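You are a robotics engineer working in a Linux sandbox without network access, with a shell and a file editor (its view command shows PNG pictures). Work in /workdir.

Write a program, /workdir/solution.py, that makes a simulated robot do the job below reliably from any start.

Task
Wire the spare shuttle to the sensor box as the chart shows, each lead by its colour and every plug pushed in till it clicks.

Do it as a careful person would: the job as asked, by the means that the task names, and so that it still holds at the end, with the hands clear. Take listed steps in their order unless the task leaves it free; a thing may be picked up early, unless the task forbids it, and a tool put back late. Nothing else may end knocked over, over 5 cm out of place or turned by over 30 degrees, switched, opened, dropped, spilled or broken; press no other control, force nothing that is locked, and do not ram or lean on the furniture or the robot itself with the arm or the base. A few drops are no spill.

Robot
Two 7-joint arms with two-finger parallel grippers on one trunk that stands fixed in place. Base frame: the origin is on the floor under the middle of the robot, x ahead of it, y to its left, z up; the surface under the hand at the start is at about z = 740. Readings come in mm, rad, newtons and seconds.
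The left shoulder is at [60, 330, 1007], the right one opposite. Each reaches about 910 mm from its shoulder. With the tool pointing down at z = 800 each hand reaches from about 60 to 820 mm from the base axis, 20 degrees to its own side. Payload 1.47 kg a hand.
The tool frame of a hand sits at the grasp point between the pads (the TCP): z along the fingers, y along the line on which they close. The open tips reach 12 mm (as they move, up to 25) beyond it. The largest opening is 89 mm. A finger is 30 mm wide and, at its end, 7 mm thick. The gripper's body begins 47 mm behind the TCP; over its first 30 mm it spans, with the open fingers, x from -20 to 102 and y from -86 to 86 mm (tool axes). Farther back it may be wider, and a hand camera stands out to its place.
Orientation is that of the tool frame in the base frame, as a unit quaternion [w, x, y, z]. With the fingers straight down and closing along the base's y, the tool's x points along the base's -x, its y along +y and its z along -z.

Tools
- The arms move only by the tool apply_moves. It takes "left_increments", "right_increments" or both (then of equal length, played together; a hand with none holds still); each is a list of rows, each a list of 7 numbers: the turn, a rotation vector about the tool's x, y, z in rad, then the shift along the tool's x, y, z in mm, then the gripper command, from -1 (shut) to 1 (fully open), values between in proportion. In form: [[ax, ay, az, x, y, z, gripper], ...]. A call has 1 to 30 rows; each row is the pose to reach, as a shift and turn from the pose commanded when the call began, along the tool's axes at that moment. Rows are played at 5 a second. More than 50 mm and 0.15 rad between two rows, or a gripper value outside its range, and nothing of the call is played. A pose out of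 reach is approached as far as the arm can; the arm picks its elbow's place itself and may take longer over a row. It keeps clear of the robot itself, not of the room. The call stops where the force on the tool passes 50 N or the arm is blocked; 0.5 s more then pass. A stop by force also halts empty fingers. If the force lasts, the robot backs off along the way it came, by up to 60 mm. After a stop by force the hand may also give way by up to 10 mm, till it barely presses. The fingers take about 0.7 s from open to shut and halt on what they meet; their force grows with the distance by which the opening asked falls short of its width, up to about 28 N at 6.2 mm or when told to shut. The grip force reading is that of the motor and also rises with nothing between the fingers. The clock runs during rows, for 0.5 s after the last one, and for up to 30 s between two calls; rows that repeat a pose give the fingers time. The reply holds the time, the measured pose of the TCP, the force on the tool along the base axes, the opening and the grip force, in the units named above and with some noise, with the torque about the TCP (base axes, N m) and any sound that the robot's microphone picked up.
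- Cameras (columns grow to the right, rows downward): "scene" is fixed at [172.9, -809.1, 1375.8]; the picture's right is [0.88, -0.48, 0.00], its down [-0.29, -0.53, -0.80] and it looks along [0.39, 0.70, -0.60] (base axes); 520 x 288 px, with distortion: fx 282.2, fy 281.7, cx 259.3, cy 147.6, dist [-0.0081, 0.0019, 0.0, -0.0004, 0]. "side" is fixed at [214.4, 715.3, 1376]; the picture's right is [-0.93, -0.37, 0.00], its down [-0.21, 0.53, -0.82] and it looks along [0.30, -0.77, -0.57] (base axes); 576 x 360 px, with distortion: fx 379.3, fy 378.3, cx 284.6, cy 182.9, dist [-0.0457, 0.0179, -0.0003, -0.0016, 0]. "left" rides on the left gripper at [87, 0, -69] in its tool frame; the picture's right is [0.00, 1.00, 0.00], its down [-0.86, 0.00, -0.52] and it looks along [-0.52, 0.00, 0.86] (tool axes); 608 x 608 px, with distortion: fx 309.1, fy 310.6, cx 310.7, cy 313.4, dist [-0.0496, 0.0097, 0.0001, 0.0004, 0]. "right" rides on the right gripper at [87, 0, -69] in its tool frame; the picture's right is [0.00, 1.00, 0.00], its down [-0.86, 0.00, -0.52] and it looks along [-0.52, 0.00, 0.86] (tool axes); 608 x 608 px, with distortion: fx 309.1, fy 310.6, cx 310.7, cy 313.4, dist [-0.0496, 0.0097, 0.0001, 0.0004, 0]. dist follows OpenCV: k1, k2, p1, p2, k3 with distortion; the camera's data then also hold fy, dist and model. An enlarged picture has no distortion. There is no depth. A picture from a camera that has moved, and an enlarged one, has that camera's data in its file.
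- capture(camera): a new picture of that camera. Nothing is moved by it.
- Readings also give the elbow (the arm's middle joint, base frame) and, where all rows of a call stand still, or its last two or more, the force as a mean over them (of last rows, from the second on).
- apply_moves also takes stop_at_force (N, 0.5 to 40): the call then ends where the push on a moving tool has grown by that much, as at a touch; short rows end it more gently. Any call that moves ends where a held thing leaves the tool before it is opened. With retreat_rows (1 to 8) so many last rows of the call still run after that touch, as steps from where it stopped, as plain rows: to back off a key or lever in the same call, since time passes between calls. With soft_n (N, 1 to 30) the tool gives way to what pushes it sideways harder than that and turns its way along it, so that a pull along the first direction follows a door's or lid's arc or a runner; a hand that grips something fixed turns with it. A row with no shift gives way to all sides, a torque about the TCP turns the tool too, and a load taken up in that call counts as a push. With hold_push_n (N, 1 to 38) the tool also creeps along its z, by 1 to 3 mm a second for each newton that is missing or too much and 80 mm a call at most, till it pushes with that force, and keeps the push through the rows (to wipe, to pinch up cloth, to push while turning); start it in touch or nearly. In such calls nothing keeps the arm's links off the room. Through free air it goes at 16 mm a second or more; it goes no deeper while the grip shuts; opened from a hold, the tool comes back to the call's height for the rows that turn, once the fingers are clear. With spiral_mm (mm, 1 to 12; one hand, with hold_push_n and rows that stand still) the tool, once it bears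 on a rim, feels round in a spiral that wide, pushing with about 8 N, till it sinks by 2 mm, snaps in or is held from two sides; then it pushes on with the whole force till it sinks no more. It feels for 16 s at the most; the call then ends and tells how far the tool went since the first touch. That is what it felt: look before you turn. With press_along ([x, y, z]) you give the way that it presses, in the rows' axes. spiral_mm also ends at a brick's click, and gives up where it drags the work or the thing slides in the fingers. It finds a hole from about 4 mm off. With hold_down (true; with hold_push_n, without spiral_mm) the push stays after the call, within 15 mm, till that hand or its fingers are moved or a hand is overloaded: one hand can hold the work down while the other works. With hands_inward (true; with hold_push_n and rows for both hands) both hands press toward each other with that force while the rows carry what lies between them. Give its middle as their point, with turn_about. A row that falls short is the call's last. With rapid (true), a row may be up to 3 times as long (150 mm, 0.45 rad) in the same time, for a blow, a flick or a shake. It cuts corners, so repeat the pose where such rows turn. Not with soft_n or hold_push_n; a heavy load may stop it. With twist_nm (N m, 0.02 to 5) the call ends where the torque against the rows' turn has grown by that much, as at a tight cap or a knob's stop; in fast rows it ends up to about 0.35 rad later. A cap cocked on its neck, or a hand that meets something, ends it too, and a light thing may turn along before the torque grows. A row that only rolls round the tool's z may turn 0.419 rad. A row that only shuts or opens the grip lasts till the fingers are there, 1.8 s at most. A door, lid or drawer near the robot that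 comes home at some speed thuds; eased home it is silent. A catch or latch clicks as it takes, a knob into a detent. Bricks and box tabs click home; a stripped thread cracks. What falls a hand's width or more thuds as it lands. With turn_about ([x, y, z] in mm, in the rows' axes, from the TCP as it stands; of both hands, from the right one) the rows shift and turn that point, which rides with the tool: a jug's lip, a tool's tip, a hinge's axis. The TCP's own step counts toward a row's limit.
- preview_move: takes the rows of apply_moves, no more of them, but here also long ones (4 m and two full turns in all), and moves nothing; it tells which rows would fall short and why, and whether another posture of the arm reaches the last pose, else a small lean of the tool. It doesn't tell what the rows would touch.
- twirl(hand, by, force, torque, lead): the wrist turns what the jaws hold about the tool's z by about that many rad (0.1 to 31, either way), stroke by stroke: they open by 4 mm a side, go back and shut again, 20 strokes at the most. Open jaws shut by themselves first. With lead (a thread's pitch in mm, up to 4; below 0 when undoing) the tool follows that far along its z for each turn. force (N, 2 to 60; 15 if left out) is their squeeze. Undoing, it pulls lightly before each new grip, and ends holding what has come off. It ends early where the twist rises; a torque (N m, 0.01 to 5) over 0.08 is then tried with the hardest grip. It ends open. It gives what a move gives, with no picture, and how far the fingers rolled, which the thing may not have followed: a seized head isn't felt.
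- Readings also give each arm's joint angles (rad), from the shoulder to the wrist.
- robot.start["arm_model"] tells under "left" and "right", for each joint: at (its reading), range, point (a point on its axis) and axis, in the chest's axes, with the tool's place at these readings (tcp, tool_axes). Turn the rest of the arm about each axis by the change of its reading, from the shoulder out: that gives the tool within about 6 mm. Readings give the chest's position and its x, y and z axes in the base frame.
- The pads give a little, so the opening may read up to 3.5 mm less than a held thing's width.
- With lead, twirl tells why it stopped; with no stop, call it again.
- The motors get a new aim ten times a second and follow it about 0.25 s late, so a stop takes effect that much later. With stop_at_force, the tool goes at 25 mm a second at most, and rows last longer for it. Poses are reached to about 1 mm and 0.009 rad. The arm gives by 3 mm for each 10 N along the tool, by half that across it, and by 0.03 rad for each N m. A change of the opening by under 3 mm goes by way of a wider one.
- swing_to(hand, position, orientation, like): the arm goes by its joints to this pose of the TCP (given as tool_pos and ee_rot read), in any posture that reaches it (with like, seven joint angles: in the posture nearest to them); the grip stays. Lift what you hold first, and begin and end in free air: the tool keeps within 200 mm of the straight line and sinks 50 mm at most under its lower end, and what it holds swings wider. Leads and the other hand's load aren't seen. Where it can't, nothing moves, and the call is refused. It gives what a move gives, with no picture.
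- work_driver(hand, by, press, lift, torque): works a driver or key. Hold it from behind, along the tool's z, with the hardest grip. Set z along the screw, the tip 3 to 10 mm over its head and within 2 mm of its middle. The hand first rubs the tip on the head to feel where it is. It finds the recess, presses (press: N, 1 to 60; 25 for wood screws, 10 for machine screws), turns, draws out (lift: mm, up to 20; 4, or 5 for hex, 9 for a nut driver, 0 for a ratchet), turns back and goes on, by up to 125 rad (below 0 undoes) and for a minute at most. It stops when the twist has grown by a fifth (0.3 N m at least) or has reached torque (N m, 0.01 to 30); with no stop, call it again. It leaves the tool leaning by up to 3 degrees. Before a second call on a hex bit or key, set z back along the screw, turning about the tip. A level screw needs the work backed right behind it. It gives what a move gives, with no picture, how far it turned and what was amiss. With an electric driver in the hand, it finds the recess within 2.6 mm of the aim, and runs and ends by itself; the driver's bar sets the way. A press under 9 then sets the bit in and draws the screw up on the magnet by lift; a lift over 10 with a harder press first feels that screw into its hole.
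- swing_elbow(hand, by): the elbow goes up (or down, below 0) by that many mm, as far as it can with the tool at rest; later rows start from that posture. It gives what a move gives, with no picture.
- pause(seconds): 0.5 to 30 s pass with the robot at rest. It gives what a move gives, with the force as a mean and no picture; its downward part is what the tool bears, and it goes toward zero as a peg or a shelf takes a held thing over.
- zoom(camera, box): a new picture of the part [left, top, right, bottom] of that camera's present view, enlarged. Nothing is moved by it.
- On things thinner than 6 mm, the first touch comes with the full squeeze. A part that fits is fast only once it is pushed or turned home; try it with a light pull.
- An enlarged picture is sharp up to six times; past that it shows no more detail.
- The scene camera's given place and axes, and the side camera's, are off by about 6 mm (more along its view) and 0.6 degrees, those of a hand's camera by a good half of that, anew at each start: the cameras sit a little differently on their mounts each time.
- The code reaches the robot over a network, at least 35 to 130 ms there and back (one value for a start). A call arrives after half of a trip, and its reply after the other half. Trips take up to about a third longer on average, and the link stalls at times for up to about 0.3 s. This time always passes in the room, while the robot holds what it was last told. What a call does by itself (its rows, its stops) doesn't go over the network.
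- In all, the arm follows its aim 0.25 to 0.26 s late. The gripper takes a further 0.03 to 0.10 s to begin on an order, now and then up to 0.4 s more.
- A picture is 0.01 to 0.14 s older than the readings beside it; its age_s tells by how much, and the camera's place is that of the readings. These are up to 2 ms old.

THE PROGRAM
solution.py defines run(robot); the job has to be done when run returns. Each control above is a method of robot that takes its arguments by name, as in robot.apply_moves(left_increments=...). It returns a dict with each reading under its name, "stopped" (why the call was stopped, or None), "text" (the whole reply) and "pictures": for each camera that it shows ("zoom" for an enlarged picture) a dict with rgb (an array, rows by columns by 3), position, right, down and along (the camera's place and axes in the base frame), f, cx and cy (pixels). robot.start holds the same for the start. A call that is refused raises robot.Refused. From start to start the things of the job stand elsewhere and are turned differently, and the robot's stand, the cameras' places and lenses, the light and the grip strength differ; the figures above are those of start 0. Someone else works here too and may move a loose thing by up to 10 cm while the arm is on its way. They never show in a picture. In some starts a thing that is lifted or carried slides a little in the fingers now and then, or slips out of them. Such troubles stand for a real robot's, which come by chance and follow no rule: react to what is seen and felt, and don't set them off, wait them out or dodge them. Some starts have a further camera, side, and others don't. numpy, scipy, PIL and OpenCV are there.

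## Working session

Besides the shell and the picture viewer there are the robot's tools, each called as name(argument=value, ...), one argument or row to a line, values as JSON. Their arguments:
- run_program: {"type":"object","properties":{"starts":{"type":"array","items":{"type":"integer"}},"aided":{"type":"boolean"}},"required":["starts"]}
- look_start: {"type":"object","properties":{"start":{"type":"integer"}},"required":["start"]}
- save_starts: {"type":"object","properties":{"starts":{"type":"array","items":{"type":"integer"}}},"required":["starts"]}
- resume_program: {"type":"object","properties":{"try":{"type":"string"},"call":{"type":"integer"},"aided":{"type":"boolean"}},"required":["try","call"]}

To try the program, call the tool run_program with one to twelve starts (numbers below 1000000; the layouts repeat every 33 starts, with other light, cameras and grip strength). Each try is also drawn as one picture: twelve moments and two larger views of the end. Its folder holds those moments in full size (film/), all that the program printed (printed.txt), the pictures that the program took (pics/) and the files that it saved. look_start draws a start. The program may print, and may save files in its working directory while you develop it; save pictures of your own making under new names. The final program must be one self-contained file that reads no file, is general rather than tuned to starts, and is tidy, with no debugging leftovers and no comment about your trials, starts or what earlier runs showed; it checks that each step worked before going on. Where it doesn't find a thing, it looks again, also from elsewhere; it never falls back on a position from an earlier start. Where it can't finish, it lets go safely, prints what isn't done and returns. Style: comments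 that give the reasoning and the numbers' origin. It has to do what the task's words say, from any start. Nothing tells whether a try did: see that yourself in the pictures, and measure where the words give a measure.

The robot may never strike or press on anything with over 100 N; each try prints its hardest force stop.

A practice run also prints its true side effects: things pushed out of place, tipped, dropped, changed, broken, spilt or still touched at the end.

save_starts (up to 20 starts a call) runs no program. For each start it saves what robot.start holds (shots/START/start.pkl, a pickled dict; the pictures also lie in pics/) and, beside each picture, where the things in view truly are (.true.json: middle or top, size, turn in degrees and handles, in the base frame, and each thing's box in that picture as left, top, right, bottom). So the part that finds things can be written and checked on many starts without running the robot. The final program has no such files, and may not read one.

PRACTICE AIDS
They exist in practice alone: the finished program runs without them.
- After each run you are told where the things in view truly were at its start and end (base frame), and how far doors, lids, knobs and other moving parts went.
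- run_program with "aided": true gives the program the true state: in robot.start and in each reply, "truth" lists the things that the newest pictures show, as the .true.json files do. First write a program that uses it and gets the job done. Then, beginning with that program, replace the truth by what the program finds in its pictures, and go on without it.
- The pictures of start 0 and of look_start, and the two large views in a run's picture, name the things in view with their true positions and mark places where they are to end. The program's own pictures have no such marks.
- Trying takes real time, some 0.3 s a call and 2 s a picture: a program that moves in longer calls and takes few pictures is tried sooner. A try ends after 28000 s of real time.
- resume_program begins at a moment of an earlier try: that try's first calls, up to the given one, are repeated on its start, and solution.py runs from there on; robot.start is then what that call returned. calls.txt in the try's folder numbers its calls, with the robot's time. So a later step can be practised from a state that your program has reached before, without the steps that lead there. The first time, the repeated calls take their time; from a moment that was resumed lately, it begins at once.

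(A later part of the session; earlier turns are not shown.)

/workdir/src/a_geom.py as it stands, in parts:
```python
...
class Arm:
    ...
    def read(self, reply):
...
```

```bash
cd /workdir; for s in 3 4 9 13 18 25 30 31; do echo == $s; python3 - <<E
import re
L=open('runs/010_start$s/printed.txt').read().split('\n')
o=''
for l in L:
    t=l.strip()
    if re.match(r'(yellow|blue|orange|black|green) ',t): o+='\n'+t.replace('.0','')[:110]
    elif t.startswith('touch'): o+=' | z'+re.search(r'p=\[(.*?)\]',t).group(1).split()[2]
    elif t.startswith('grip'): o+=' w'+re.search(r'w=(\S+)',t).group(1)
    elif t.startswith('pre'): o+=' w'+re.search(r'w=(\S+)',t).group(1)+' '+t.split('sw=')[1][4:30]
    elif t.startswith('in hand'): o+=' '+' '.join(t[8:].split()[:-1])
    elif t.startswith('push'): o+=' '+t.split('sw=')[1][4:12]
    elif t.startswith('depth'): o+=' d'+t[6:10]
    elif t.startswith(('BAD','LOST','count','refused','no view','row','0.')): o+=' '+t[:40]
print(o)
E
done
```

```text
== 3
 row 7.3242054 [692. -80. 780.] 0.0 1.419 0.11951881471338766 {'1': 10, '2': 11, ' 0.12269639711266223 {'1': 10, '2': 12, '
orange ['3', 'PART SENSOR'] [([614, -212, 747], -36, 90), ([537, -314, 747], -38, 90)] | z764.9 w14.6 w14.6  [ 6.7 -0.2 -18.4] -90.0 90  snap st d12.0
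orange ['PART SENSOR'] [([537, -314, 748], -39, 90)] | z764.9 w15.1 w15.1  [ 6. -0.5 -18. ] -90.0 90  snap st d11.8
black ['VALVE BACK', '4'] [([519, 134, 747], -3, 90), ([551, 45, 747], 8, 90)] | z765. w14.5 w14.5  [ 6.1 -0.1 -18.5] -90.0 90  snap st d11.3
black ['VALVE BACK'] [([524, 151, 748], 45, 90)] | z764.9 w15.0 w15.0  [ 7.6 0.1 -18.1] -89.0 90  snap st d12.0
yellow ['1', 'HOME SENSOR'] [([594, -28, 748], 7, 90), ([583, -69, 748], 45, 88)] | z769. w14.7 w14.7  [ 6.9 0.5 -23. ] -90.0 89  snap st d11.5
yellow ['1'] [([623, -7, 748], 5, 90)] | z764.8 w14.9 w14.9  [ 8.5 0.3 -17.7] -90.0 90  snap st d11.2
blue ['VALVE OUT', '2'] [([465, 331, 747], 30, 90), ([481, 317, 747], 60, 90)] | z779.7 w0.0 BAD GRIP
blue ['VALVE OUT'] [([465, 331, 747], 30, 90), ([482, 316, 747], 60, 90)] count
green ['5', 'END SENSOR'] [([544, -395, 747], 1, 90), ([546, -523, 747], 1, 90)] | z765. w15.0 w15.0  [ 5. -0.3 -18.2] -90.0 90  snap st d11.2
green ['END SENSOR'] [([550, -515, 748], -61, 90)] | z765. w14.7 w14.7  [ 8.7 0.6 -18.3] -90.0 90  snap st d12.3
== 4
 row 6.6804047 [636. 122. 780.] 0.0087266 0.11205409120024967 {'1': 9, '2': 12, '3 0.11039707568920676 {'1': 9, '2': 12, '3
orange ['3', 'PART SENSOR'] [([529, 2, 747], -34, 90), ([459, -105, 747], -34, 90)] | z764.9 w14.7 w14.7  [ 7. 0.2 -18.1] -90.0 90  snap st d11.5
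orange ['PART SENSOR'] [([473, -123, 748], -55, 90)] | z764.9 w14.7 w14.7  [ 6.4 0.4 -19.3] -90.0 90  snap st d11.7
black ['VALVE BACK', '4'] [([510, 239, 748], -32, 90), ([452, 51, 748], -54, 90)] | z771.8 w13.8 w13.8  [ 10.3 -0.3 -26. ] -90.0 94  snap st d11.9
black ['VALVE BACK'] [([542, 256, 748], -17, 90)] | z765.1 w14.4 w14.9  [ 5.2 0.1 -18.8] -90.0 90  snap st d11.5
yellow ['1', 'HOME SENSOR'] [([581, 283, 747], -15, 90), ([547, 159, 748], -14, 90)] | z764.9 w14.8 w14.8  [ 6.4 -0.2 -18.4] -90.0 90  snap st d11.3
yellow ['1'] [([544, 347, 748], 46, 90)] | z764.9 w14.5 w14.5  [ 6.8 -0.3 -18.9] -90.0 90  snap st d12.0
blue ['VALVE OUT', '2'] [([510, 425, 748], 4, 90), ([515, 174, 751], -31, 78)] | z765.1 w14.9 w14.9  [ 7.6 -0.5 -18.6] -91.0 90  snap st d12.6
blue ['2'] [([515, 170, 751], -37, 77)] | z765.1 w14.9 w14.9  [ 5.6 0.6 -16.1] -92.0 78   stoppe d1.62
green ['5', 'END SENSOR'] [([485, -184, 747], -7, 90), ([470, -310, 747], -7, 90)] | z765. w14.6 w14.6  [ 8.3 0.2 -18.2] -90.0 90  snap st d12.4
green ['END SENSOR'] [([468, -310, 748], -69, 90)] | z765.2 w14.9 w14.9  [ 7.7 0.6 -18.3] -90.0 91  snap st d11.6
== 9
 row 6.6151037 [584. -30. 780.] 0.0087266 0.12206610326595069 {'1': 10, '2': 13, ' 0.12357812864465245 {'1': 10, '2': 13, '
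orange ['3', 'PART SENSOR'] [([380, -54, 748], 29, 88), ([447, -175, 747], 19, 90)] | z765. w14.7 w14.7  [ 8.1 -0.1 -18.2] -90.0 90  snap st d10.7
orange ['3'] [([381, -43, 748], 57, 90)] | z765.2 w14.8 w14.8  [ 7.2 -0.3 -19.2] -89.0 90   stoppe d1.46
black ['VALVE BACK', '4'] [([550, 101, 747], -11, 90), ([522, -21, 748], -5, 90)] | z765.1 w14.7 w14.7  [ 6.1 0.2 -17.7] -90.0 91  snap st d11.1
black ['4'] [([522, -22, 747], -5, 90)] | z765. w14.7 w14.7  [ 6.6 0. -17.4] -90.0 90  snap st d10.5
yellow ['1', 'HOME SENSOR'] [([494, 29, 748], 3, 90), ([478, -97, 748], 3, 90)] | z764.9 w14.8 w14.8  [ 7.6 -0.3 -18.5] -90.0 90  snap st d10.9
yellow ['HOME SENSOR'] [([478, -97, 748], 3, 90)] | z769. w14.7 w14.7  [ 8. 0.5 -21.1] -89.0 91  snap st d11.6
blue ['VALVE OUT', '2'] [([413, 290, 747], 5, 90), ([423, 164, 747], 5, 90)] | z764.9 w14.6 w14.6  [ 6.6 0.3 -17.2] -90.0 92  snap st d11.0
blue ['VALVE OUT'] [([429, 273, 748], 50, 90)] | z764.8 w14.8 w14.8  [ 6.3 -0.4 -18.1] -90.0 90   stoppe d-0.2
green ['5', 'END SENSOR'] [([503, -357, 748], -38, 90), ([424, -459, 747], -37, 90)] | z765. w14.6 w15.3  [ 7.4 0.1 -19.5] -91.0 90  snap st d11.3
green ['END SENSOR'] [([429, -468, 748], -67, 90)] | z764.9 w14.7 w14.7  [ 6.1 0. -18.9] -90.0 90  snap st d11.2
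== 13
 row 6.103022 [586.  68. 780.] 0.00872664 0.08811832765186978 {'1': 9, '2': 12, '3 0.09454501375104485 {'1': 9, '2': 12, '3
orange ['3', 'PART SENSOR'] [([423, 43, 748], 46, 88), ([495, -58, 748], 38, 89)] | z765.1 w14.7 w14.7  [ 8.3 -0.2 -18.5] -90.0 89  snap st d11.4
orange ['3'] [([418, 49, 748], 52, 90)] | z764.9 w14.8 w14.8  [ 6.9 0.4 -17.7] -90.0 90  snap st d11.9
black ['VALVE BACK', '4'] [([429, 227, 747], -4, 90), ([416, 100, 747], -3, 90)] | z764.8 w14.6 w14.6  [ 7. 0.3 -18.5] -90.0 90  snap st d11.5
black ['VALVE BACK'] [([447, 224, 748], 29, 90)] | z765.2 w14.8 w14.8  [ 6.1 0.3 -18.7] -89.0 90  snap st d12.1
yellow ['1', 'HOME SENSOR'] [([470, 142, 748], 4, 90), ([492, 16, 748], 12, 90)] | z765. w14.7 w14.7  [ 7.3 -0.3 -18.4] -90.0 90  snap st d11.9
yellow ['HOME SENSOR'] [([494, 16, 748], 7, 90)] | z769.6 w14.9 w14.9  [ 8.4 -0.2 -23.7] -90.0 90  snap st d11.4
blue ['VALVE OUT', '2'] [([418, 469, 747], -13, 90), ([390, 346, 747], -13, 90)] | z765. w14.9 w14.9  [ 7.5 0.5 -17.9] -90.0 90  snap st d12.1
blue ['VALVE OUT'] [([418, 470, 748], 67, 90)] | z764.9 w14.9 w14.9  [ 8.3 0. -19.2] -90.0 93  snap st d12.6
green ['5', 'END SENSOR'] [([526, -123, 748], -5, 90), ([515, -251, 747], -5, 90)] | z765. w14.9 w14.9  [ 7.2 -0.2 -18.6] -90.0 90  snap st d11.1
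green ['5'] [([528, -124, 748], 0, 90)] | z765. w14.6 w14.6  pop, thud [ 1.8 0.1 -28.3] -96.0 58   stoppe d13.0
== 18
 row 7.416128 [686.  68. 780.] 0.0 1.5665 0.12231115185218755 {'1': 10, '2': 12, ' 0.12281495560213784 {'1': 10, '2': 12, '
orange ['3', 'PART SENSOR'] [([514, 68, 748], -24, 90), ([464, -50, 748], -23, 88)] | z765.1 w14.6 w14.6  [ 6.5 -0.1 -17.7] -90.0 89  snap st d11.7
orange ['3'] [([519, 85, 748], 27, 89)] | z767.6 w14.9 w14.9  [ 5.5 -0.3 -20.7] -89.0 88  snap st d11.6
black ['VALVE BACK', '4'] [([599, 292, 747], -33, 90), ([527, 186, 747], -35, 90)] | z765.1 w14.7 w14.7  [ 6. 0.4 -19.2] -90.0 90  snap st d11.3
black ['VALVE BACK'] [([545, 392, 747], 60, 90)] | z764.8 w15.3 w14.9  [ 6.7 0.1 -17.9] -90.0 91  snap st d12.5
yellow ['1', 'HOME SENSOR'] [([554, 121, 748], 41, 90), ([630, 24, 748], 41, 90)] | z768.7 w3.8 BAD GRIP
yellow ['1'] [([554, 121, 748], 42, 90), ([638, 19, 747], 38, 90)] count
blue ['VALVE OUT', '2'] [([529, 424, 748], -13, 90), ([499, 246, 748], -25, 90)] | z764.9 w14.8 w14.8  [ 7.5 -0.1 -17.7] -90.0 90  snap st d12.8
blue ['2'] [([502, 250, 748], -29, 90)] | z764.9 w14.7 w14.7  [ 7. 0.3 -18.5] -90.0 90  snap st d12.4
green ['5', 'END SENSOR'] [([634, -119, 748], -4, 90), ([626, -247, 747], -4, 90)] | z765. w14.9 w14.9  [ 7. 0.3 -18.8] -90.0 90  snap st d12.2
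green ['5'] [([635, -120, 748], 3, 90)] | z764.9 w14.7 w14.7  [ 6.7 0.3 -18.5] -90.0 90  snap st d12.0
== 25
 row 6.860568 [684.  24. 780.] 0.0 1.5188 0.11075160517100358 {'1': 10, '2': 12, ' 0.1132098950440934 {'1': 10, '2': 12, '3
orange ['3', 'PART SENSOR'] [([529, 21, 748], 27, 90), ([610, -118, 747], 16, 90)] | z765.1 w14.8 w14.8  [ 6.8 0.5 -18. ] -90.0 89  snap st d11.2
orange ['PART SENSOR'] [([613, -116, 748], 2, 90)] | z764.9 w14.8 w14.8  [ 6.3 0.1 -18.7] -90.0 90  snap st d11.7
black ['VALVE BACK', '4'] [([464, 142, 748], 21, 90), ([532, 55, 747], 25, 90)] | z764.8 w14.6 w14.6  [ 7.2 0. -18.9] -90.0 90  snap st d11.2
black ['4'] [([567, 13, 748], -26, 90)] | z769.1 w14.6 w14.6  [ 8.6 -0.6 -22.1] -91.0 91  snap st d11.2
yellow ['1', 'HOME SENSOR'] [([579, 97, 748], -3, 90), ([574, -33, 748], -2, 90)] | z765. w14.8 w14.8  [ 8.2 -0.1 -18.1] -90.0 90  snap st d11.6
yellow ['HOME SENSOR'] [([578, -49, 748], -10, 90)] | z768.9 w17.0 BAD GRIP
blue ['VALVE OUT', '2'] [([507, 319, 748], -13, 90), ([492, 151, 748], -26, 90)] | z764.9 w14.9 w14.9  [ 5.7 0.1 -18.4] -90.0 90  snap st d10.8
blue ['2'] [([492, 151, 748], -25, 90)] | z777.7 w8.9 BAD GRIP
green ['5', 'END SENSOR'] [([546, -261, 747], -24, 90), ([493, -378, 747], -24, 90)] | z765. w14.6 w14.6  [ 6.7 -0.4 -19. ] -90.0 90  snap st d11.4
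green ['END SENSOR'] [([497, -389, 748], -67, 90)] | z765.1 w14.9 w14.9  [ 7. 0.4 -18.6] -90.0 90  snap st d11.6
== 30
 row 6.838983 [582. -80. 780.] 0.00872664 0.1172514830969078 {'1': 10, '2': 12, '3 0.11949874546222361 {'1': 10, '2': 12, '
orange ['3', 'PART SENSOR'] [([452, -109, 748], -33, 89), ([373, -207, 747], -39, 90)] | z765.1 w14.7 w14.7  [ 7.2 -0.1 -18.7] -90.0 90  snap st d11.8
orange ['3'] [([472, -95, 748], 28, 90)] | z769.3 w14.7 w15.4  [ 6.2 0. -22. ] -90.0 90  snap st d12.1
black ['VALVE BACK', '4'] [([526, 56, 748], 5, 90), ([539, -73, 747], 7, 90)] | z765. w14.9 w14.9  [ 7.7 -0.1 -18. ] -90.0 90  snap st d12.4
black ['4'] [([540, -74, 747], 5, 90)] | z779.6 w7.1 BAD GRIP
yellow ['1', 'HOME SENSOR'] [([529, -56, 747], -17, 90), ([516, -156, 748], -5, 90)] | z764.8 w14.6 w14.6  [ 6. -0.3 -18.4] -90.0 90  snap st d11.3
yellow ['1'] [([536, -19, 748], 18, 90)] | z765. w14.8 w14.8  [ 6.3 -0.2 -18.1] -89.0 90  snap st d12.1
blue ['VALVE OUT', '2'] [([448, 313, 747], -36, 90), ([374, 209, 747], -36, 90)] | z764.9 w14.8 w14.8  [ 7.1 -0.1 -18.5] -90.0 90  snap st d12.1
blue ['VALVE OUT'] [([472, 330, 748], 64, 90)] | z765. w14.9 w14.9  [ 6.7 0.3 -18.6] -89.0 90  snap st d12.1
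green ['5', 'END SENSOR'] [([480, -267, 748], -2, 90), ([475, -395, 747], -2, 90)] | z764.7 w14.8 w14.8  [ 6.2 -0.3 -18.6] -90.0 90  snap st d10.7
green ['5'] [([499, -255, 748], 18, 90)] | z770.8 w14.5 w14.5  [ 10.3 -0.2 -24.9] -91.0 93  snap st d11.9
== 31
 row 7.3977146 [632.  16. 780.] 0.0 1.507 0.08735532066100404 {'1': 10, '2': 12, ' 0.08542755833894944 {'1': 10, '2': 12, '
orange ['3', 'PART SENSOR'] [([415, 19, 748], 31, 88), ([478, -93, 747], 30, 90)] | z765. w14.9 w14.9  [ 7.3 0.4 -17.6] -90.0 90  snap st d11.3
orange ['3'] [([403, 34, 748], 60, 90)] | z768.9 w14.6 w14.6  [ 6.4 0.3 -22.4] -89.0 89  snap st d13.7
black ['VALVE BACK', '4'] [([578, 149, 747], -20, 90), ([539, 30, 748], -18, 90)] | z765. w14.8 w14.8  [ 5.9 -0.2 -18.9] -91.0 90  snap st d11.1
black ['4'] [([539, 30, 748], -18, 90)] | z765.1 w14.8 w14.8  [ 7.8 0.3 -19.2] -90.0 90  snap st d11.7
yellow ['1', 'HOME SENSOR'] [([599, 79, 748], -29, 90), ([551, -39, 748], -24, 90)] | z765.4 w14.7 w14.7  [ 6.9 0.5 -19.5] -91.0 92  snap st d11.3
yellow ['1'] [([602, 83, 748], -10, 90)] | z765. w14.7 w14.7  [ 7. 0.3 -18. ] -90.0 90  snap st d11.6
blue ['VALVE OUT', '2'] [([535, 344, 747], 3, 90), ([554, 327, 747], 36, 90)] | z779.7 w0.0 BAD GRIP
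blue ['VALVE OUT'] [([535, 344, 747], 3, 90), ([555, 327, 747], 36, 90)] count
green ['5', 'END SENSOR'] [([447, -132, 748], 33, 90), ([488, -263, 748], 36, 90)] | z765.1 w14.7 w14.7  [ 4.9 0.1 -18.5] -90.0 90  snap st d11.2
green ['5'] [([447, -132, 748], 33, 90)] | z779.8 w7.2 BAD GRIP
```

```bash
cd /workdir; ls -la . src dev runs | head -100; cat src/a_geom.py
```

```text
.:
total 56
drwxr-xr-x  8 agent agent  4096 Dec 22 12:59 .
drwxr-xr-x 22 root  root   4096 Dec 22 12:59 ..
drwxr-xr-x  2 agent agent  4096 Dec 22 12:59 dev
drwxr-xr-x  2 agent agent  4096 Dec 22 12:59 pics
drwxr-xr-x 17 agent agent  4096 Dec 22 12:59 runs
drwxr-xr-x 35 agent agent  4096 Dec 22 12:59 shots
-rw-r--r--  1 agent agent 20999 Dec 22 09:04 solution.py
drwxr-xr-x  2 agent agent  4096 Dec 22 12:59 src
drwxr-xr-x  3 agent agent  4096 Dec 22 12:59 start0

dev:
total 22292
drwxr-xr-x 2 agent agent    4096 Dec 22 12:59 .
drwxr-xr-x 8 agent agent    4096 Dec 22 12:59 ..
-rw-r--r-- 1 agent agent    5764 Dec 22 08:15 aided1.py
-rw-r--r-- 1 agent agent    5899 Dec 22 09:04 aided2.py
-rw-r--r-- 1 agent agent    2115 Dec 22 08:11 bench.pkl
-rw-r--r-- 1 agent agent    1504 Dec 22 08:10 bench0.py
-rw-r--r-- 1 agent agent    1079 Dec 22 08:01 cam0.py
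-rw-r--r-- 1 agent agent 1625552 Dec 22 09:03 g.png
-rw-r--r-- 1 agent agent     616 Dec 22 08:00 grid.py
-rw-r--r-- 1 agent agent    2131 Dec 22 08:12 kin0.py
-rw-r--r-- 1 agent agent     455 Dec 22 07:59 lay.py
-rw-r--r-- 1 agent agent    1564 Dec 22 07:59 lib0.py
-rw-r--r-- 1 agent agent 2867351 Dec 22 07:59 m0.png
-rw-r--r-- 1 agent agent 2904836 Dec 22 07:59 m12.png
-rw-r--r-- 1 agent agent 2906528 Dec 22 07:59 m18.png
-rw-r--r-- 1 agent agent 2941855 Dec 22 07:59 m24.png
-rw-r--r-- 1 agent agent 1518131 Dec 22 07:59 m30.png
-rw-r--r-- 1 agent agent 2949361 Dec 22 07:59 m6.png
-rw-r--r-- 1 agent agent     879 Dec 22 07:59 mont.py
-rw-r--r-- 1 agent agent  643259 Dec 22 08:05 r_left.png
-rw-r--r-- 1 agent agent  652011 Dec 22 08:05 r_right.png
-rw-r--r-- 1 agent agent     648 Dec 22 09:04 rec.py
-rw-r--r-- 1 agent agent    2769 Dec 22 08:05 ring0.py
-rw-r--r-- 1 agent agent 3719480 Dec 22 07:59 sides.png
-rw-r--r-- 1 agent agent    1108 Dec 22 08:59 top.py

runs:
total 68
drwxr-xr-x 17 agent agent 4096 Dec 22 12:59 .
drwxr-xr-x  8 agent agent 4096 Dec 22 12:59 ..
drwxr-xr-x  2 agent agent 4096 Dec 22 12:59 003_start0
drwxr-xr-x  2 agent agent 4096 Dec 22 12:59 004_start0
drwxr-xr-x  2 agent agent 4096 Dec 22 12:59 005_start0
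drwxr-xr-x  2 agent agent 4096 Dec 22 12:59 006_start0
drwxr-xr-x  2 agent agent 4096 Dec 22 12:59 007_start0
drwxr-xr-x  2 agent agent 4096 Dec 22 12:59 008_start0
drwxr-xr-x  2 agent agent 4096 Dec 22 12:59 009_start0
drwxr-xr-x  2 agent agent 4096 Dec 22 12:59 010_start13
drwxr-xr-x  2 agent agent 4096 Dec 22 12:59 010_start18
drwxr-xr-x  2 agent agent 4096 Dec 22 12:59 010_start25
drwxr-xr-x  2 agent agent 4096 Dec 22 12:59 010_start3
drwxr-xr-x  2 agent agent 4096 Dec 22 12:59 010_start30
drwxr-xr-x  2 agent agent 4096 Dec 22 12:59 010_start31
drwxr-xr-x  2 agent agent 4096 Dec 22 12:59 010_start4
drwxr-xr-x  2 agent agent 4096 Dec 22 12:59 010_start9

src:
total 24
drwxr-xr-x 2 agent agent  4096 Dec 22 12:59 .
drwxr-xr-x 8 agent agent  4096 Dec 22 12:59 ..
-rw-r--r-- 1 agent agent 14452 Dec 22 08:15 a_geom.py
import itertools

import cv2
import numpy as np
from scipy import ndimage
from scipy.optimize import least_squares, linear_sum_assignment
from scipy.spatial.transform import Rotation

UP = np.array([0.0, 0.0, 1.0])
SIDES = {"left": 1, "right": -1}

TABLE_Z = 740.0
SOCKET_Z = TABLE_Z + 40.0
CAMERA_AT = np.array([87.0, 0.0, -69.0])
CAMERA_AXES = np.array([[0, 1, 0], [-0.8557, 0, -0.5175], [-0.5175, 0, 0.8557]]).T
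FIXTURES = {
    "box": {"1": 80, "2": 40, "3": 0, "4": -40, "5": -80},
    "valve": {"VALVE OUT": 300, "VALVE BACK": 200},
    "shuttle": {"HOME SENSOR": -195, "PART SENSOR": -275, "END SENSOR": -355},
}
ALONG_ROW = {name: v for fixture in FIXTURES.values() for name, v in fixture.items()}


class Trouble(Exception):
    """A step did not work; the text says what was seen or felt."""


def heading(yaw):
    return np.array([np.cos(yaw), np.sin(yaw), 0.0])


def leftward(yaw):
    return np.array([-np.sin(yaw), np.cos(yaw), 0.0])


def wrap(angle):
    return (angle + np.pi) % (2 * np.pi) - np.pi


def tool_axes(yaw=0.0, pitch=0.0, roll=0.0):
    """Fingers down and the camera behind them; a pitch swings the fingers forward."""
    return Rotation.from_euler("ZYX", [yaw, -pitch, roll]).as_matrix() @ np.diag([-1.0, 1.0, -1.0])


class View:
    """A picture with its camera; `mount` corrects the camera's place (turn, then shift, camera axes)."""

    def __init__(self, picture, mount=None):
        self.rgb = picture["rgb"]
        self.given = (np.array(picture["position"], float),
                      np.array([picture["right"], picture["down"], picture["along"]], float).T)
        self.focal = np.array([picture["f"], picture.get("fy", picture["f"])])
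        self.centre = np.array([picture["cx"], picture["cy"]])
        self.dist = np.array(picture.get("dist", np.zeros(5)), float)
        self.set_mount(np.zeros(6) if mount is None else mount)

    def set_mount(self, mount):
        place, axes = self.given
        self.place = place + axes @ mount[3:]
        self.axes = axes @ Rotation.from_rotvec(mount[:3]).as_matrix()

    def project(self, points):
        q = (points - self.place) @ self.axes
        depth = np.maximum(q[..., 2], 1.0)
        x, y = np.clip(q[..., 0] / depth, -2, 2), np.clip(q[..., 1] / depth, -2, 2)
        k1, k2, p1, p2, _ = self.dist
        r2 = x * x + y * y
        radial = 1 + k1 * r2 + k2 * r2 * r2
        u = x * radial + 2 * p1 * x * y + p2 * (r2 + 2 * x * x)
        v = y * radial + p1 * (r2 + 2 * y * y) + 2 * p2 * x * y
        return np.stack([u, v], -1) * self.focal + self.centre

    def sample(self, points, image=None):
        """The image at a 2-d grid of points in the room; black outside the picture."""
        uv = self.project(points).astype(np.float32)
        return cv2.remap(self.rgb if image is None else image, uv[..., 0], uv[..., 1], cv2.INTER_LINEAR)


class Kinematics:
    """One arm's joints, from the robot's own model, to choose postures before moving."""

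    def __init__(self, start, side):
        model = start["arm_model"][side]
        chest, origin = np.array(start["chest axes"]).T, np.array(start["chest position"])
        self.sign = SIDES[side]
        self.zero, self.range = np.array(model["at"]), np.array(model["range"])
        self.points = np.array(model["point"]) @ chest.T + origin
        self.axes = np.array(model["axis"]) @ chest.T
        self.tcp, self.tool = chest @ model["tcp"] + origin, chest @ np.array(model["tool_axes"]).T

    def forward(self, q):
        turns = Rotation.from_rotvec(self.axes * (q - self.zero)[:, None]).as_matrix()
        rot, shift, points, axes = np.eye(3), np.zeros(3), [], []
        for turn, point, axis in zip(turns, self.points, self.axes):
            points.append(rot @ point + shift)
            axes.append(rot @ axis)
            shift = shift + rot @ (point - turn @ point)
            rot = rot @ turn
        return rot @ self.tcp + shift, rot @ self.tool, np.array(points), np.array(axes)

    def swivel(self, elbow, wrist):
        """How far the elbow leans outward, about the line from the shoulder to the wrist."""
        line = wrist - self.points[0]
        line = line / np.linalg.norm(line, axis=-1, keepdims=True)
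        up = UP - line * line[..., 2:]
        out = self.sign * np.cross(up, line)
        arm = elbow - self.points[0]
        return np.arctan2((arm * out).sum(-1), (arm * up).sum(-1))

    def inverse(self, place, axes, swivel):
        """Joint angles for a pose with the elbow up and leaning so far out, or None.

        The last angle is left unwrapped, near -pi, where its dead zone is."""
        dx, dy = place[:2] - self.points[0][:2]
        azimuth = np.arctan2(dy, dx)
        yaw = np.arctan2(-axes[0, 1], axes[1, 1])
        q = np.array([-self.sign * azimuth - swivel, 0.7, 1.2 * swivel, 1.8, -swivel, 1.0,
                      -np.pi + self.sign * wrap(yaw - azimuth) + 0.6 * swivel])
        for _ in range(30):
            tcp, tool, points, joints = self.forward(q)
            lean = self.swivel(points[3], points[4])
            error = np.r_[(place - tcp) / 300, Rotation.from_matrix(axes @ tool.T).as_rotvec(), swivel - lean]
            if np.abs(error).max() < 2e-3:
                return q
            order = np.arange(7)[:, None]
            elbows = points[3] + 1e-4 * np.cross(joints, points[3] - points) * (order < 3)
            wrists = points[4] + 1e-4 * np.cross(joints, points[4] - points) * (order < 4)
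            jacobian = np.vstack([np.cross(joints, tcp - points).T / 300, joints.T,
                                  (self.swivel(elbows, wrists) - lean) / 1e-4])
            step = jacobian.T @ np.linalg.solve(jacobian @ jacobian.T + 1e-4 * np.eye(7), error)
            q = q + step * min(1.0, 0.4 / np.abs(step).max())
        return None

    def posture(self, place, axes, winding=0):
        """The best posture for a pose and its room to the joint limits (rad); (None, -1) if there is none."""
        best = (None, -1.0)
        for swivel in ((0.7, 1.1), (0.0, -0.45))[winding]:
            q = self.inverse(np.asarray(place, float), axes, swivel)
            if q is None:
                break
            q[6] += 2 * np.pi * winding
            room = min((q - self.range[:, 0]).min(), (self.range[:, 1] - q).min(), (q[3] - 0.7) / 2)
            if room > best[1]:
                best = (q, room)
            if room > 0.25:
                break
        return best


class Arm:
    """Moves one hand to poses in the base frame and keeps its newest readings."""

    def __init__(self, robot, side):
        self.robot, self.side, self.sign = robot, side, SIDES[side]
        self.kinematics = Kinematics(robot.start, side)
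        self.mount = np.zeros(6)
        self.opening = 89.0
        self.read(robot.start)
        self.aim_axes = self.axes

    def read(self, reply):
        key = self.side + "_"
        w, x, y, z = reply[key + "ee_rot"]
        self.place = np.array(reply[key + "tool_pos"], float)
        self.axes = Rotation.from_quat([x, y, z, w]).as_matrix()
        self.force = np.array(reply.get(key + "mean force", reply[key + "ft_force"]), float)
        self.width = reply[key + "gripper_width"]
        self.joints = np.array(reply[key + "joint angles"])
        self.reply = reply

    def play(self, poses, rest=0, **options):
        """Play (shift, axes) pairs as rows, shifts being in base axes; then `rest` still rows."""
        grip = float(np.clip(self.opening / 44.5 - 1, -1, 1))
        rows = [[*map(float, Rotation.from_matrix(self.aim_axes.T @ axes).as_rotvec()),
                 *map(float, self.aim_axes.T @ shift), grip] for shift, axes in poses]
        rows += rows[-1:] * rest
        self.read(self.robot.apply_moves(**{self.side + "_increments": rows}, **options))
        self.aim_axes = poses[-1][1]
        if Rotation.from_matrix(self.aim_axes.T @ self.axes).magnitude() > 0.05:
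            self.aim_axes = self.axes
        return self.reply

    def path(self, places, axes=None, step=40.0, turn_step=0.12):
        """Rows along straight lines through places; the turn is spread over the longest leg."""
        axes = self.aim_axes if axes is None else axes
        turn = Rotation.from_matrix(self.aim_axes.T @ axes).as_rotvec()
        corners = np.array([self.place, *places], float) - self.place
        lengths = np.linalg.norm(np.diff(corners, axis=0), axis=1)
        poses = []
        for leg, length in enumerate(lengths):
            turning = leg == lengths.argmax()
            count = int(np.ceil(max(length / step, turning * np.linalg.norm(turn) / turn_step, 1)))
            for t in np.arange(1, count + 1) / count:
                share = t if turning else float(leg > lengths.argmax())
                poses.append((corners[leg] + t * (corners[leg + 1] - corners[leg]),
                              self.aim_axes @ Rotation.from_rotvec(share * turn).as_matrix()))
        return poses

    def move(self, *places, axes=None, opening=None, step=40.0, rest=1, **options):
        if opening is not None:
            self.opening = opening
        poses = self.path(places or [self.place], axes, step)
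        while True:
            now, poses = poses[:30 - rest], poses[30 - rest:]
            reply = self.play(now, 0 if poses else rest, **options)
            if reply["stopped"] or not poses:
                return reply
            poses = [(shift - now[-1][0], turned) for shift, turned in poses]

    def swing(self, place, axes, joints):
        x, y, z, w = Rotation.from_matrix(axes).as_quat()
        self.read(self.robot.swing_to(hand=self.side, position=[*map(float, place)],
                                      orientation=[float(v) for v in (w, x, y, z)], like=[*map(float, joints)]))
        self.aim_axes = axes
        return self.reply

    def look(self, box=None):
        if box is None:
            return View(self.robot.capture(camera=self.side)["pictures"][self.side], self.mount)
        return View(self.robot.zoom(camera=self.side, box=[int(v) for v in box])["pictures"]["zoom"], self.mount)


def viewpoint(target, distance, axes):
    """Where the TCP has to be for the camera to see a point a little above its picture's middle."""
    sight = axes @ CAMERA_AXES @ np.array([0.0, -0.2, 0.98])
    return target - distance * sight - axes @ CAMERA_AT


def ring_evidence(view, xs, ys):
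    """For each place at socket height, how much it looks like a bright ring round a dark hole."""
    grey = view.rgb.min(2).astype(np.float32)
    grid = np.stack(np.broadcast_arrays(xs[:, None], ys[None, :], SOCKET_Z), -1)
    spokes = [np.array([0, np.cos(a), np.sin(a)]) for a in np.arange(8) * np.pi / 4]
    ring = np.array([view.sample(grid + 7 * spoke, grey) for spoke in spokes])
    outside = np.array([view.sample(grid + 12 * spoke, grey) for spoke in spokes])
    weakest = np.sort(ring - np.maximum(outside, view.sample(grid, grey)), 0)[:4].mean(0)
    return np.clip(weakest / (ring.mean(0) + 20), 0, None)


def find_row(views):
    """Place and heading of the row of sockets, roughly, and the evidence for it."""
    cell = 2.0
    xs, ys = np.arange(400, 860, cell), np.arange(-700, 700, cell)
    maps = [ndimage.maximum_filter(ring_evidence(view, xs, ys), 3) for view in views]
    best = (0.0, None, 0.0)
    for yaw in np.radians(np.arange(-15, 15.1, 0.5)):
        total = 0
        for evidence in maps:
            shifts = [np.round(-v * leftward(yaw)[:2] / cell).astype(int) for v in ALONG_ROW.values()]
            summed = sum(np.roll(evidence, shift, (0, 1)) for shift in shifts)
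            total = total + cv2.GaussianBlur(cv2.dilate(summed, np.ones((7, 7))), (0, 0), 1.5)
        i, j = np.unravel_index(total.argmax(), total.shape)
        if total[i, j] > best[0]:
            best = (total[i, j], np.array([xs[i], ys[j], SOCKET_Z]), yaw)
    return best


def find_ring(view, near, yaw, reach):
    """The middle of a socket's ring within `reach` mm of a place, in its upright face, and the match (0..1)."""
    cell = 0.25
    t = np.arange(-10, 10.01, cell)
    radius = np.hypot(*np.meshgrid(t, t))
    ring = cv2.GaussianBlur(((radius > 5.6) & (radius < 8.3)).astype(np.float32), (0, 0), 2)
    t = np.arange(-10 - reach, 10.01 + reach, cell)
    face = view.sample(near + t[None, :, None] * leftward(yaw) + t[:, None, None] * UP)
    match = cv2.matchTemplate(face.min(2).astype(np.float32), ring, cv2.TM_CCOEFF_NORMED)
    _, score, _, (j, i) = cv2.minMaxLoc(match)
    if not (0 < i < len(match) - 1 and 0 < j < len(match) - 1):
        return near, 0.0
    across = (j + peak_offset(match[i, j - 1:j + 2])) * cell - reach
    up = (i + peak_offset(match[i - 1:i + 2, j])) * cell - reach
    return near + across * leftward(yaw) + up * UP, score


def peak_offset(three):
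    before, top, after = three
    return 0.5 * (before - after) / min(before - 2 * top + after, -1e-9)


def adjust(views, sockets, yaw, reach):
    """Bundle adjustment: both cameras' mounts and all sockets from the rings seen in (side, view) pairs."""
    names = list(sockets)
    prior = np.array([sockets[name] for name in names])
    sightings = []
    for side, view in views:
        rings = [(k, *find_ring(view, point, yaw, reach)) for k, point in enumerate(prior)]
        rings = [(k, view.project(point)) for k, point, score in rings if score > 0.72]
        if rings:
            sightings.append((side, view, [k for k, _ in rings], np.array([uv for _, uv in rings])))

    def residuals(x):
        mounts, points, errors = {"left": x[:6], "right": x[6:12]}, x[12:].reshape(-1, 3), []
        for side, view, seen, pixels in sightings:
            view.set_mount(mounts[side])
            errors.append((view.project(points[seen]) - pixels).ravel())
        return np.concatenate(errors + [0.2 * x[:12] / spread, 0.2 * (points - prior).ravel() / 30])

    spread = np.tile([0.006] * 3 + [4.0] * 3, 2)
    fit = least_squares(residuals, np.r_[np.zeros(12), prior.ravel()], loss="soft_l1", f_scale=0.3,
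                        x_scale=np.r_[spread, np.full(prior.size, 4.0)])
    mounts = {"left": fit.x[:6], "right": fit.x[6:12]}
    for side, view in views:
        view.set_mount(mounts[side])
    counts = {name: sum(k in seen for _, _, seen, _ in sightings) for k, name in enumerate(names)}
    misfit = np.median(np.abs(fit.fun[:-len(fit.x)])) if sightings else np.inf
    return mounts, dict(zip(names, fit.x[12:].reshape(-1, 3))), counts, misfit
```

```bash
cd /workdir; cat dev/aided2.py dev/rec.py dev/top.py dev/grid.py
```

```text
import pickle, time
CHART={'yellow':('1','HOME SENSOR'),'blue':('2','VALVE OUT'),'orange':('3','PART SENSOR'),'black':('4','VALVE BACK'),'green':('5','END SENSOR')}
def log(A,tag):
    P=A.kinematics.forward(A.joints)[2]
    print(f"  {tag:8s} t={A.reply['clock']} {A.side} p={A.place} F={A.force} w={A.width} q={A.joints.round(2)} sw={A.kinematics.swivel(P[3],P[4]):.2f}",A.reply.get('heard') or '',(A.reply['stopped'] or '')[:60])
def goto(A,p,R):
    c=[A.kinematics.posture(p,R,w) for w in(0,1)]
    w=int(A.joints[6]>0); 
    if c[w][1]<.1: w=1-w
    A.swing(p,R,c[w][0])
def run(robot):
    np.set_printoptions(precision=1,suppress=True,linewidth=200)
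    arms={s:Arm(robot,s) for s in SIDES}
    def park(A): goto(A,np.array([380,A.sign*430,1050.]),tool_axes(A.sign*.5))
    views=[]
    for A in arms.values():
        goto(A,np.array([430,A.sign*220,1020.]),tool_axes(0,.45)); A.move(rest=2); log(A,'first')
    views=[(s,A.look()) for s,A in arms.items()]
    t=time.process_time(); sc,mid,yaw=find_row([v for _,v in views]); print('row',sc,mid,yaw,time.process_time()-t)
    for A in arms.values(): park(A)
    for s,A in arms.items():
        T=mid+leftward(yaw)*(110 if s=='left' else -170)
        for d,y,p,r in[(280,.45,.55,0),(280,-.45,.55,0),(240,0,.7,.4),(240,0,.7,-.4),(230,0,.25,0),(230,0,.9,0)]:
            R=tool_axes(yaw+y,p,r); P=viewpoint(T,d,R)
            try: goto(A,P,R)
            except Exception as e: print('no view',P,e); continue
            A.move(rest=2); log(A,'cal'); views.append((s,A.look()))
        park(A)
    S={n:mid+v*leftward(yaw) for n,v in ALONG_ROW.items()}
    for reach in(14,3):
        t=time.process_time(); mounts,S,cnt,mis=adjust(views,S,yaw,reach); print(mis,cnt,time.process_time()-t)
    print({k:(np.degrees(m[:3]).round(2).tolist(),m[3:]) for k,m in mounts.items()},S)
    for s,A in arms.items(): A.mount=mounts[s]
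    pickle.dump((mounts,S),open('cal.pkl','wb'))
    d=S['VALVE OUT']-S['END SENSOR']; yaw=np.arctan2(-d[0],d[1])
    A=arms['left' if mid[1]>0 else 'right']; R=tool_axes(0,1.0); goto(A,viewpoint(mid+[170,0,120],470,R),R); A.move(rest=2); log(A,'chart'); A.look(tag='chart'); A.look([160,100,460,400],tag='chart'); park(A)
    def survey():
        T={}
        for A in arms.values(): goto(A,np.array([mid[0]-150,mid[1]-30+A.sign*235,1060.]),tool_axes(yaw))
        for s,A in arms.items():
            A.look(tag='survey')
            for t in A.truth:
                if 'plug' in t['name']: T[(t['name'],tuple(t['centre']))]=t
        return list(T.values())
    for colour in('orange','black','yellow','blue','green'):
        todo=sorted(CHART[colour],key=lambda n:-ALONG_ROW[n])
        while todo:
            plugs=sorted([t for t in survey() if t['name']==colour+' plug' and t['centre'][2]<772],key=lambda t:-t['centre'][1])
            print(colour,todo,[(t['centre'],t['yaw']+90,t['tilt']) for t in plugs])
            if len(plugs)!=len(todo): print('count'); break
            k=0
            if len(todo)==2:
                sep=[S[todo[0]][1]-plugs[1]['centre'][1],plugs[0]['centre'][1]-S[todo[1]][1]]
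                k=int(np.argmin([abs(v-200)+(300 if v<70 else 0) for v in sep]))
            t=plugs[k]; name=todo.pop(k); C=np.array(t['centre']); py=wrap(np.radians(t['yaw']+90))
            G=C-heading(py)*7; G[2]=767; I=S[name]-heading(yaw)*22+[0,0,19.5]
            opts=[]
            for A in arms.values():
                for w in(0,1):
                    q,m=A.kinematics.posture(G,tool_axes(py),w); m2=A.kinematics.posture(I,tool_axes(yaw),w)[1]
                    opts.append((min(m,m2,.3)-.05*w+1e-4*A.sign*(G[1]+I[1]),A.side,w,q,m,m2))
            print('  opts',[(o[1],o[2],round(o[4],2),round(o[5],2)) for o in opts])
            sc,side,w,q,_,_=max(opts,key=lambda o:o[0]); A=arms[side]
            park(arms['left' if side=='right' else 'right'])
            H=G+heading(py)*15; H[2]=885
            q=A.kinematics.posture(H,tool_axes(py),w)[0] if A.kinematics.posture(H,tool_axes(py),w)[0] is not None else q
            try: A.swing(H,tool_axes(py),q)
            except robot.Refused as e: print('refused',e); continue
            A.move(opening=89,rest=2); log(A,'high'); A.look(tag='high')
            t=min([t for t in A.truth if t['name']==colour+' plug'],key=lambda t:np.linalg.norm(t['centre']-C))
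            C=np.array(t['centre']); py=wrap(np.radians(t['yaw']+90)); G=C-heading(py)*7; G[2]=767
            A.move(G+[0,0,30],axes=tool_axes(py),opening=30); A.move(G+[0,0,22]); log(A,'hover')
            A.move(G-[0,0,5],step=3,stop_at_force=5); log(A,'touch')
            A.move(A.place+[0,0,1.5]); A.move(opening=0,rest=2); log(A,'grip'); dz=A.place[2]-747.3
            A.look([255,350,365,460],tag='grip')
            if not 13<A.width<16.5:
                print('BAD GRIP'); A.move(opening=30,rest=2); A.move(A.place+[0,0,120]); continue
            I=S[name]-heading(yaw)*44+[0,0,dz]
            A.move([*A.place[:2],830],[*I[:2],830],I,axes=tool_axes(yaw),step=25,rest=2); log(A,'pre')
            A.look([245,360,375,490],tag='pre')
            t=min([t for t in A.truth if t['name']==colour+' plug'],key=lambda t:np.linalg.norm(t['centre']-A.place)); off=np.array(t['centre'])-A.place; print('  in hand',off,t['yaw'],t['tilt'],dz)
            if A.width<13: print('LOST'); A.move(A.place+[0,0,120],opening=30); continue
            if abs(off[2]+dz)>1: dz=-off[2]
            for i in range(4):
                goal=S[name]-heading(yaw)*(off[0]+26.5+6-i)+[0,0,dz]; A.move(goal,rest=1); e=A.place-goal; print('   err',e)
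                if np.hypot(*e[1:])<.6: break
            A.move(A.place+heading(yaw)*32,step=1.5,rest=2,stop_at_force=20); log(A,'push'); A.look([245,360,375,490],tag='in'); print('   depth',(A.place-S[name])[0]+off[0]+26.5)
            A.move(opening=26,rest=2); A.move(A.place+[0,0,50],A.place+[-30,0,130]); log(A,'out')
    survey()

import pickle, time
RECORDS=[]
_look=Arm.look
def _rec_look(self,box=None,tag=None):
    import sys
    r=self.robot.capture(camera=self.side) if box is None else self.robot.zoom(camera=self.side,box=[int(v) for v in box])
    p=r['pictures'][self.side if box is None else 'zoom']; self.truth=r.get('truth')
    RECORDS.append(dict(side=self.side,tag=tag or sys._getframe(1).f_code.co_name,truth=r.get('truth'),place=self.place,axes=self.axes,width=self.width,mount=self.mount,clock=self.reply.get('clock'),cam=p['position'],zoom=box is not None))
    pickle.dump(RECORDS,open('records.pkl','wb'))
    return View(p,self.mount)
Arm.look=_rec_look
import sys,glob,json,pickle,numpy as np,cv2
sys.path.insert(0,'/workdir/src'); from a_geom import *
def ldpic(f):
    p=json.load(open(f[:-4]+'.json'));p['rgb']=cv2.imread(f)[...,::-1].copy();return p
def surveys(run):
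    mounts,S=pickle.load(open(run+'/cal.pkl','rb'))[:2]; o=[]
    for f in sorted(glob.glob(run+'/pics/*_left.png')+glob.glob(run+'/pics/*_right.png')):
        p=ldpic(f); side=f.split('_')[-1][:-4]
        if abs(p['position'][2]-1129)<3 and p['along'][2]<-.8: o.append((f,side,View(p,mounts[side])))
    return S,o
if __name__=='__main__':
    run=sys.argv[1]; S,o=surveys(run); m=S['3']; ims=[]
    xs=np.arange(m[0]+20,m[0]-400,-1.5); ys=np.arange(m[1]+520,m[1]-560,-1.5)
    G=np.stack(np.broadcast_arrays(xs[:,None],ys[None],745.),-1)
    for a,b in zip(o[::2],o[1::2]):
        im=np.where((ys>m[1]-30)[None,:,None],a[2].sample(G),b[2].sample(G)); cv2.putText(im,a[0].split('/')[-1][:3],(3,15),0,.5,(255,0,0)); ims.append(im)
    while len(ims)%3: ims.append(ims[0]*0)
    cv2.imwrite('/workdir/dev/g.png',np.vstack([np.hstack(ims[i:i+3]) for i in range(0,len(ims),3)])[...,::-1])
import sys,cv2,numpy as np
# grid.py out cols scale files...
out,cols,sc=sys.argv[1],int(sys.argv[2]),float(sys.argv[3])
ims=[cv2.imread(f) for f in sys.argv[4:]]
h=max(i.shape[0] for i in ims);w=max(i.shape[1] for i in ims)
o=[]
for f,i in zip(sys.argv[4:],ims):
    c=np.zeros((h,w,3),np.uint8);c[:i.shape[0],:i.shape[1]]=i
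    c=cv2.resize(c,None,fx=sc,fy=sc,interpolation=cv2.INTER_AREA if sc<1 else cv2.INTER_CUBIC)
    cv2.putText(c,f.split('/')[-1][:-4],(3,14),0,.5,(0,0,255),1);o.append(c)
while len(o)%cols:o.append(o[0]*0)
cv2.imwrite(out,np.vstack([np.hstack(o[i:i+cols]) for i in range(0,len(o),cols)]))
```

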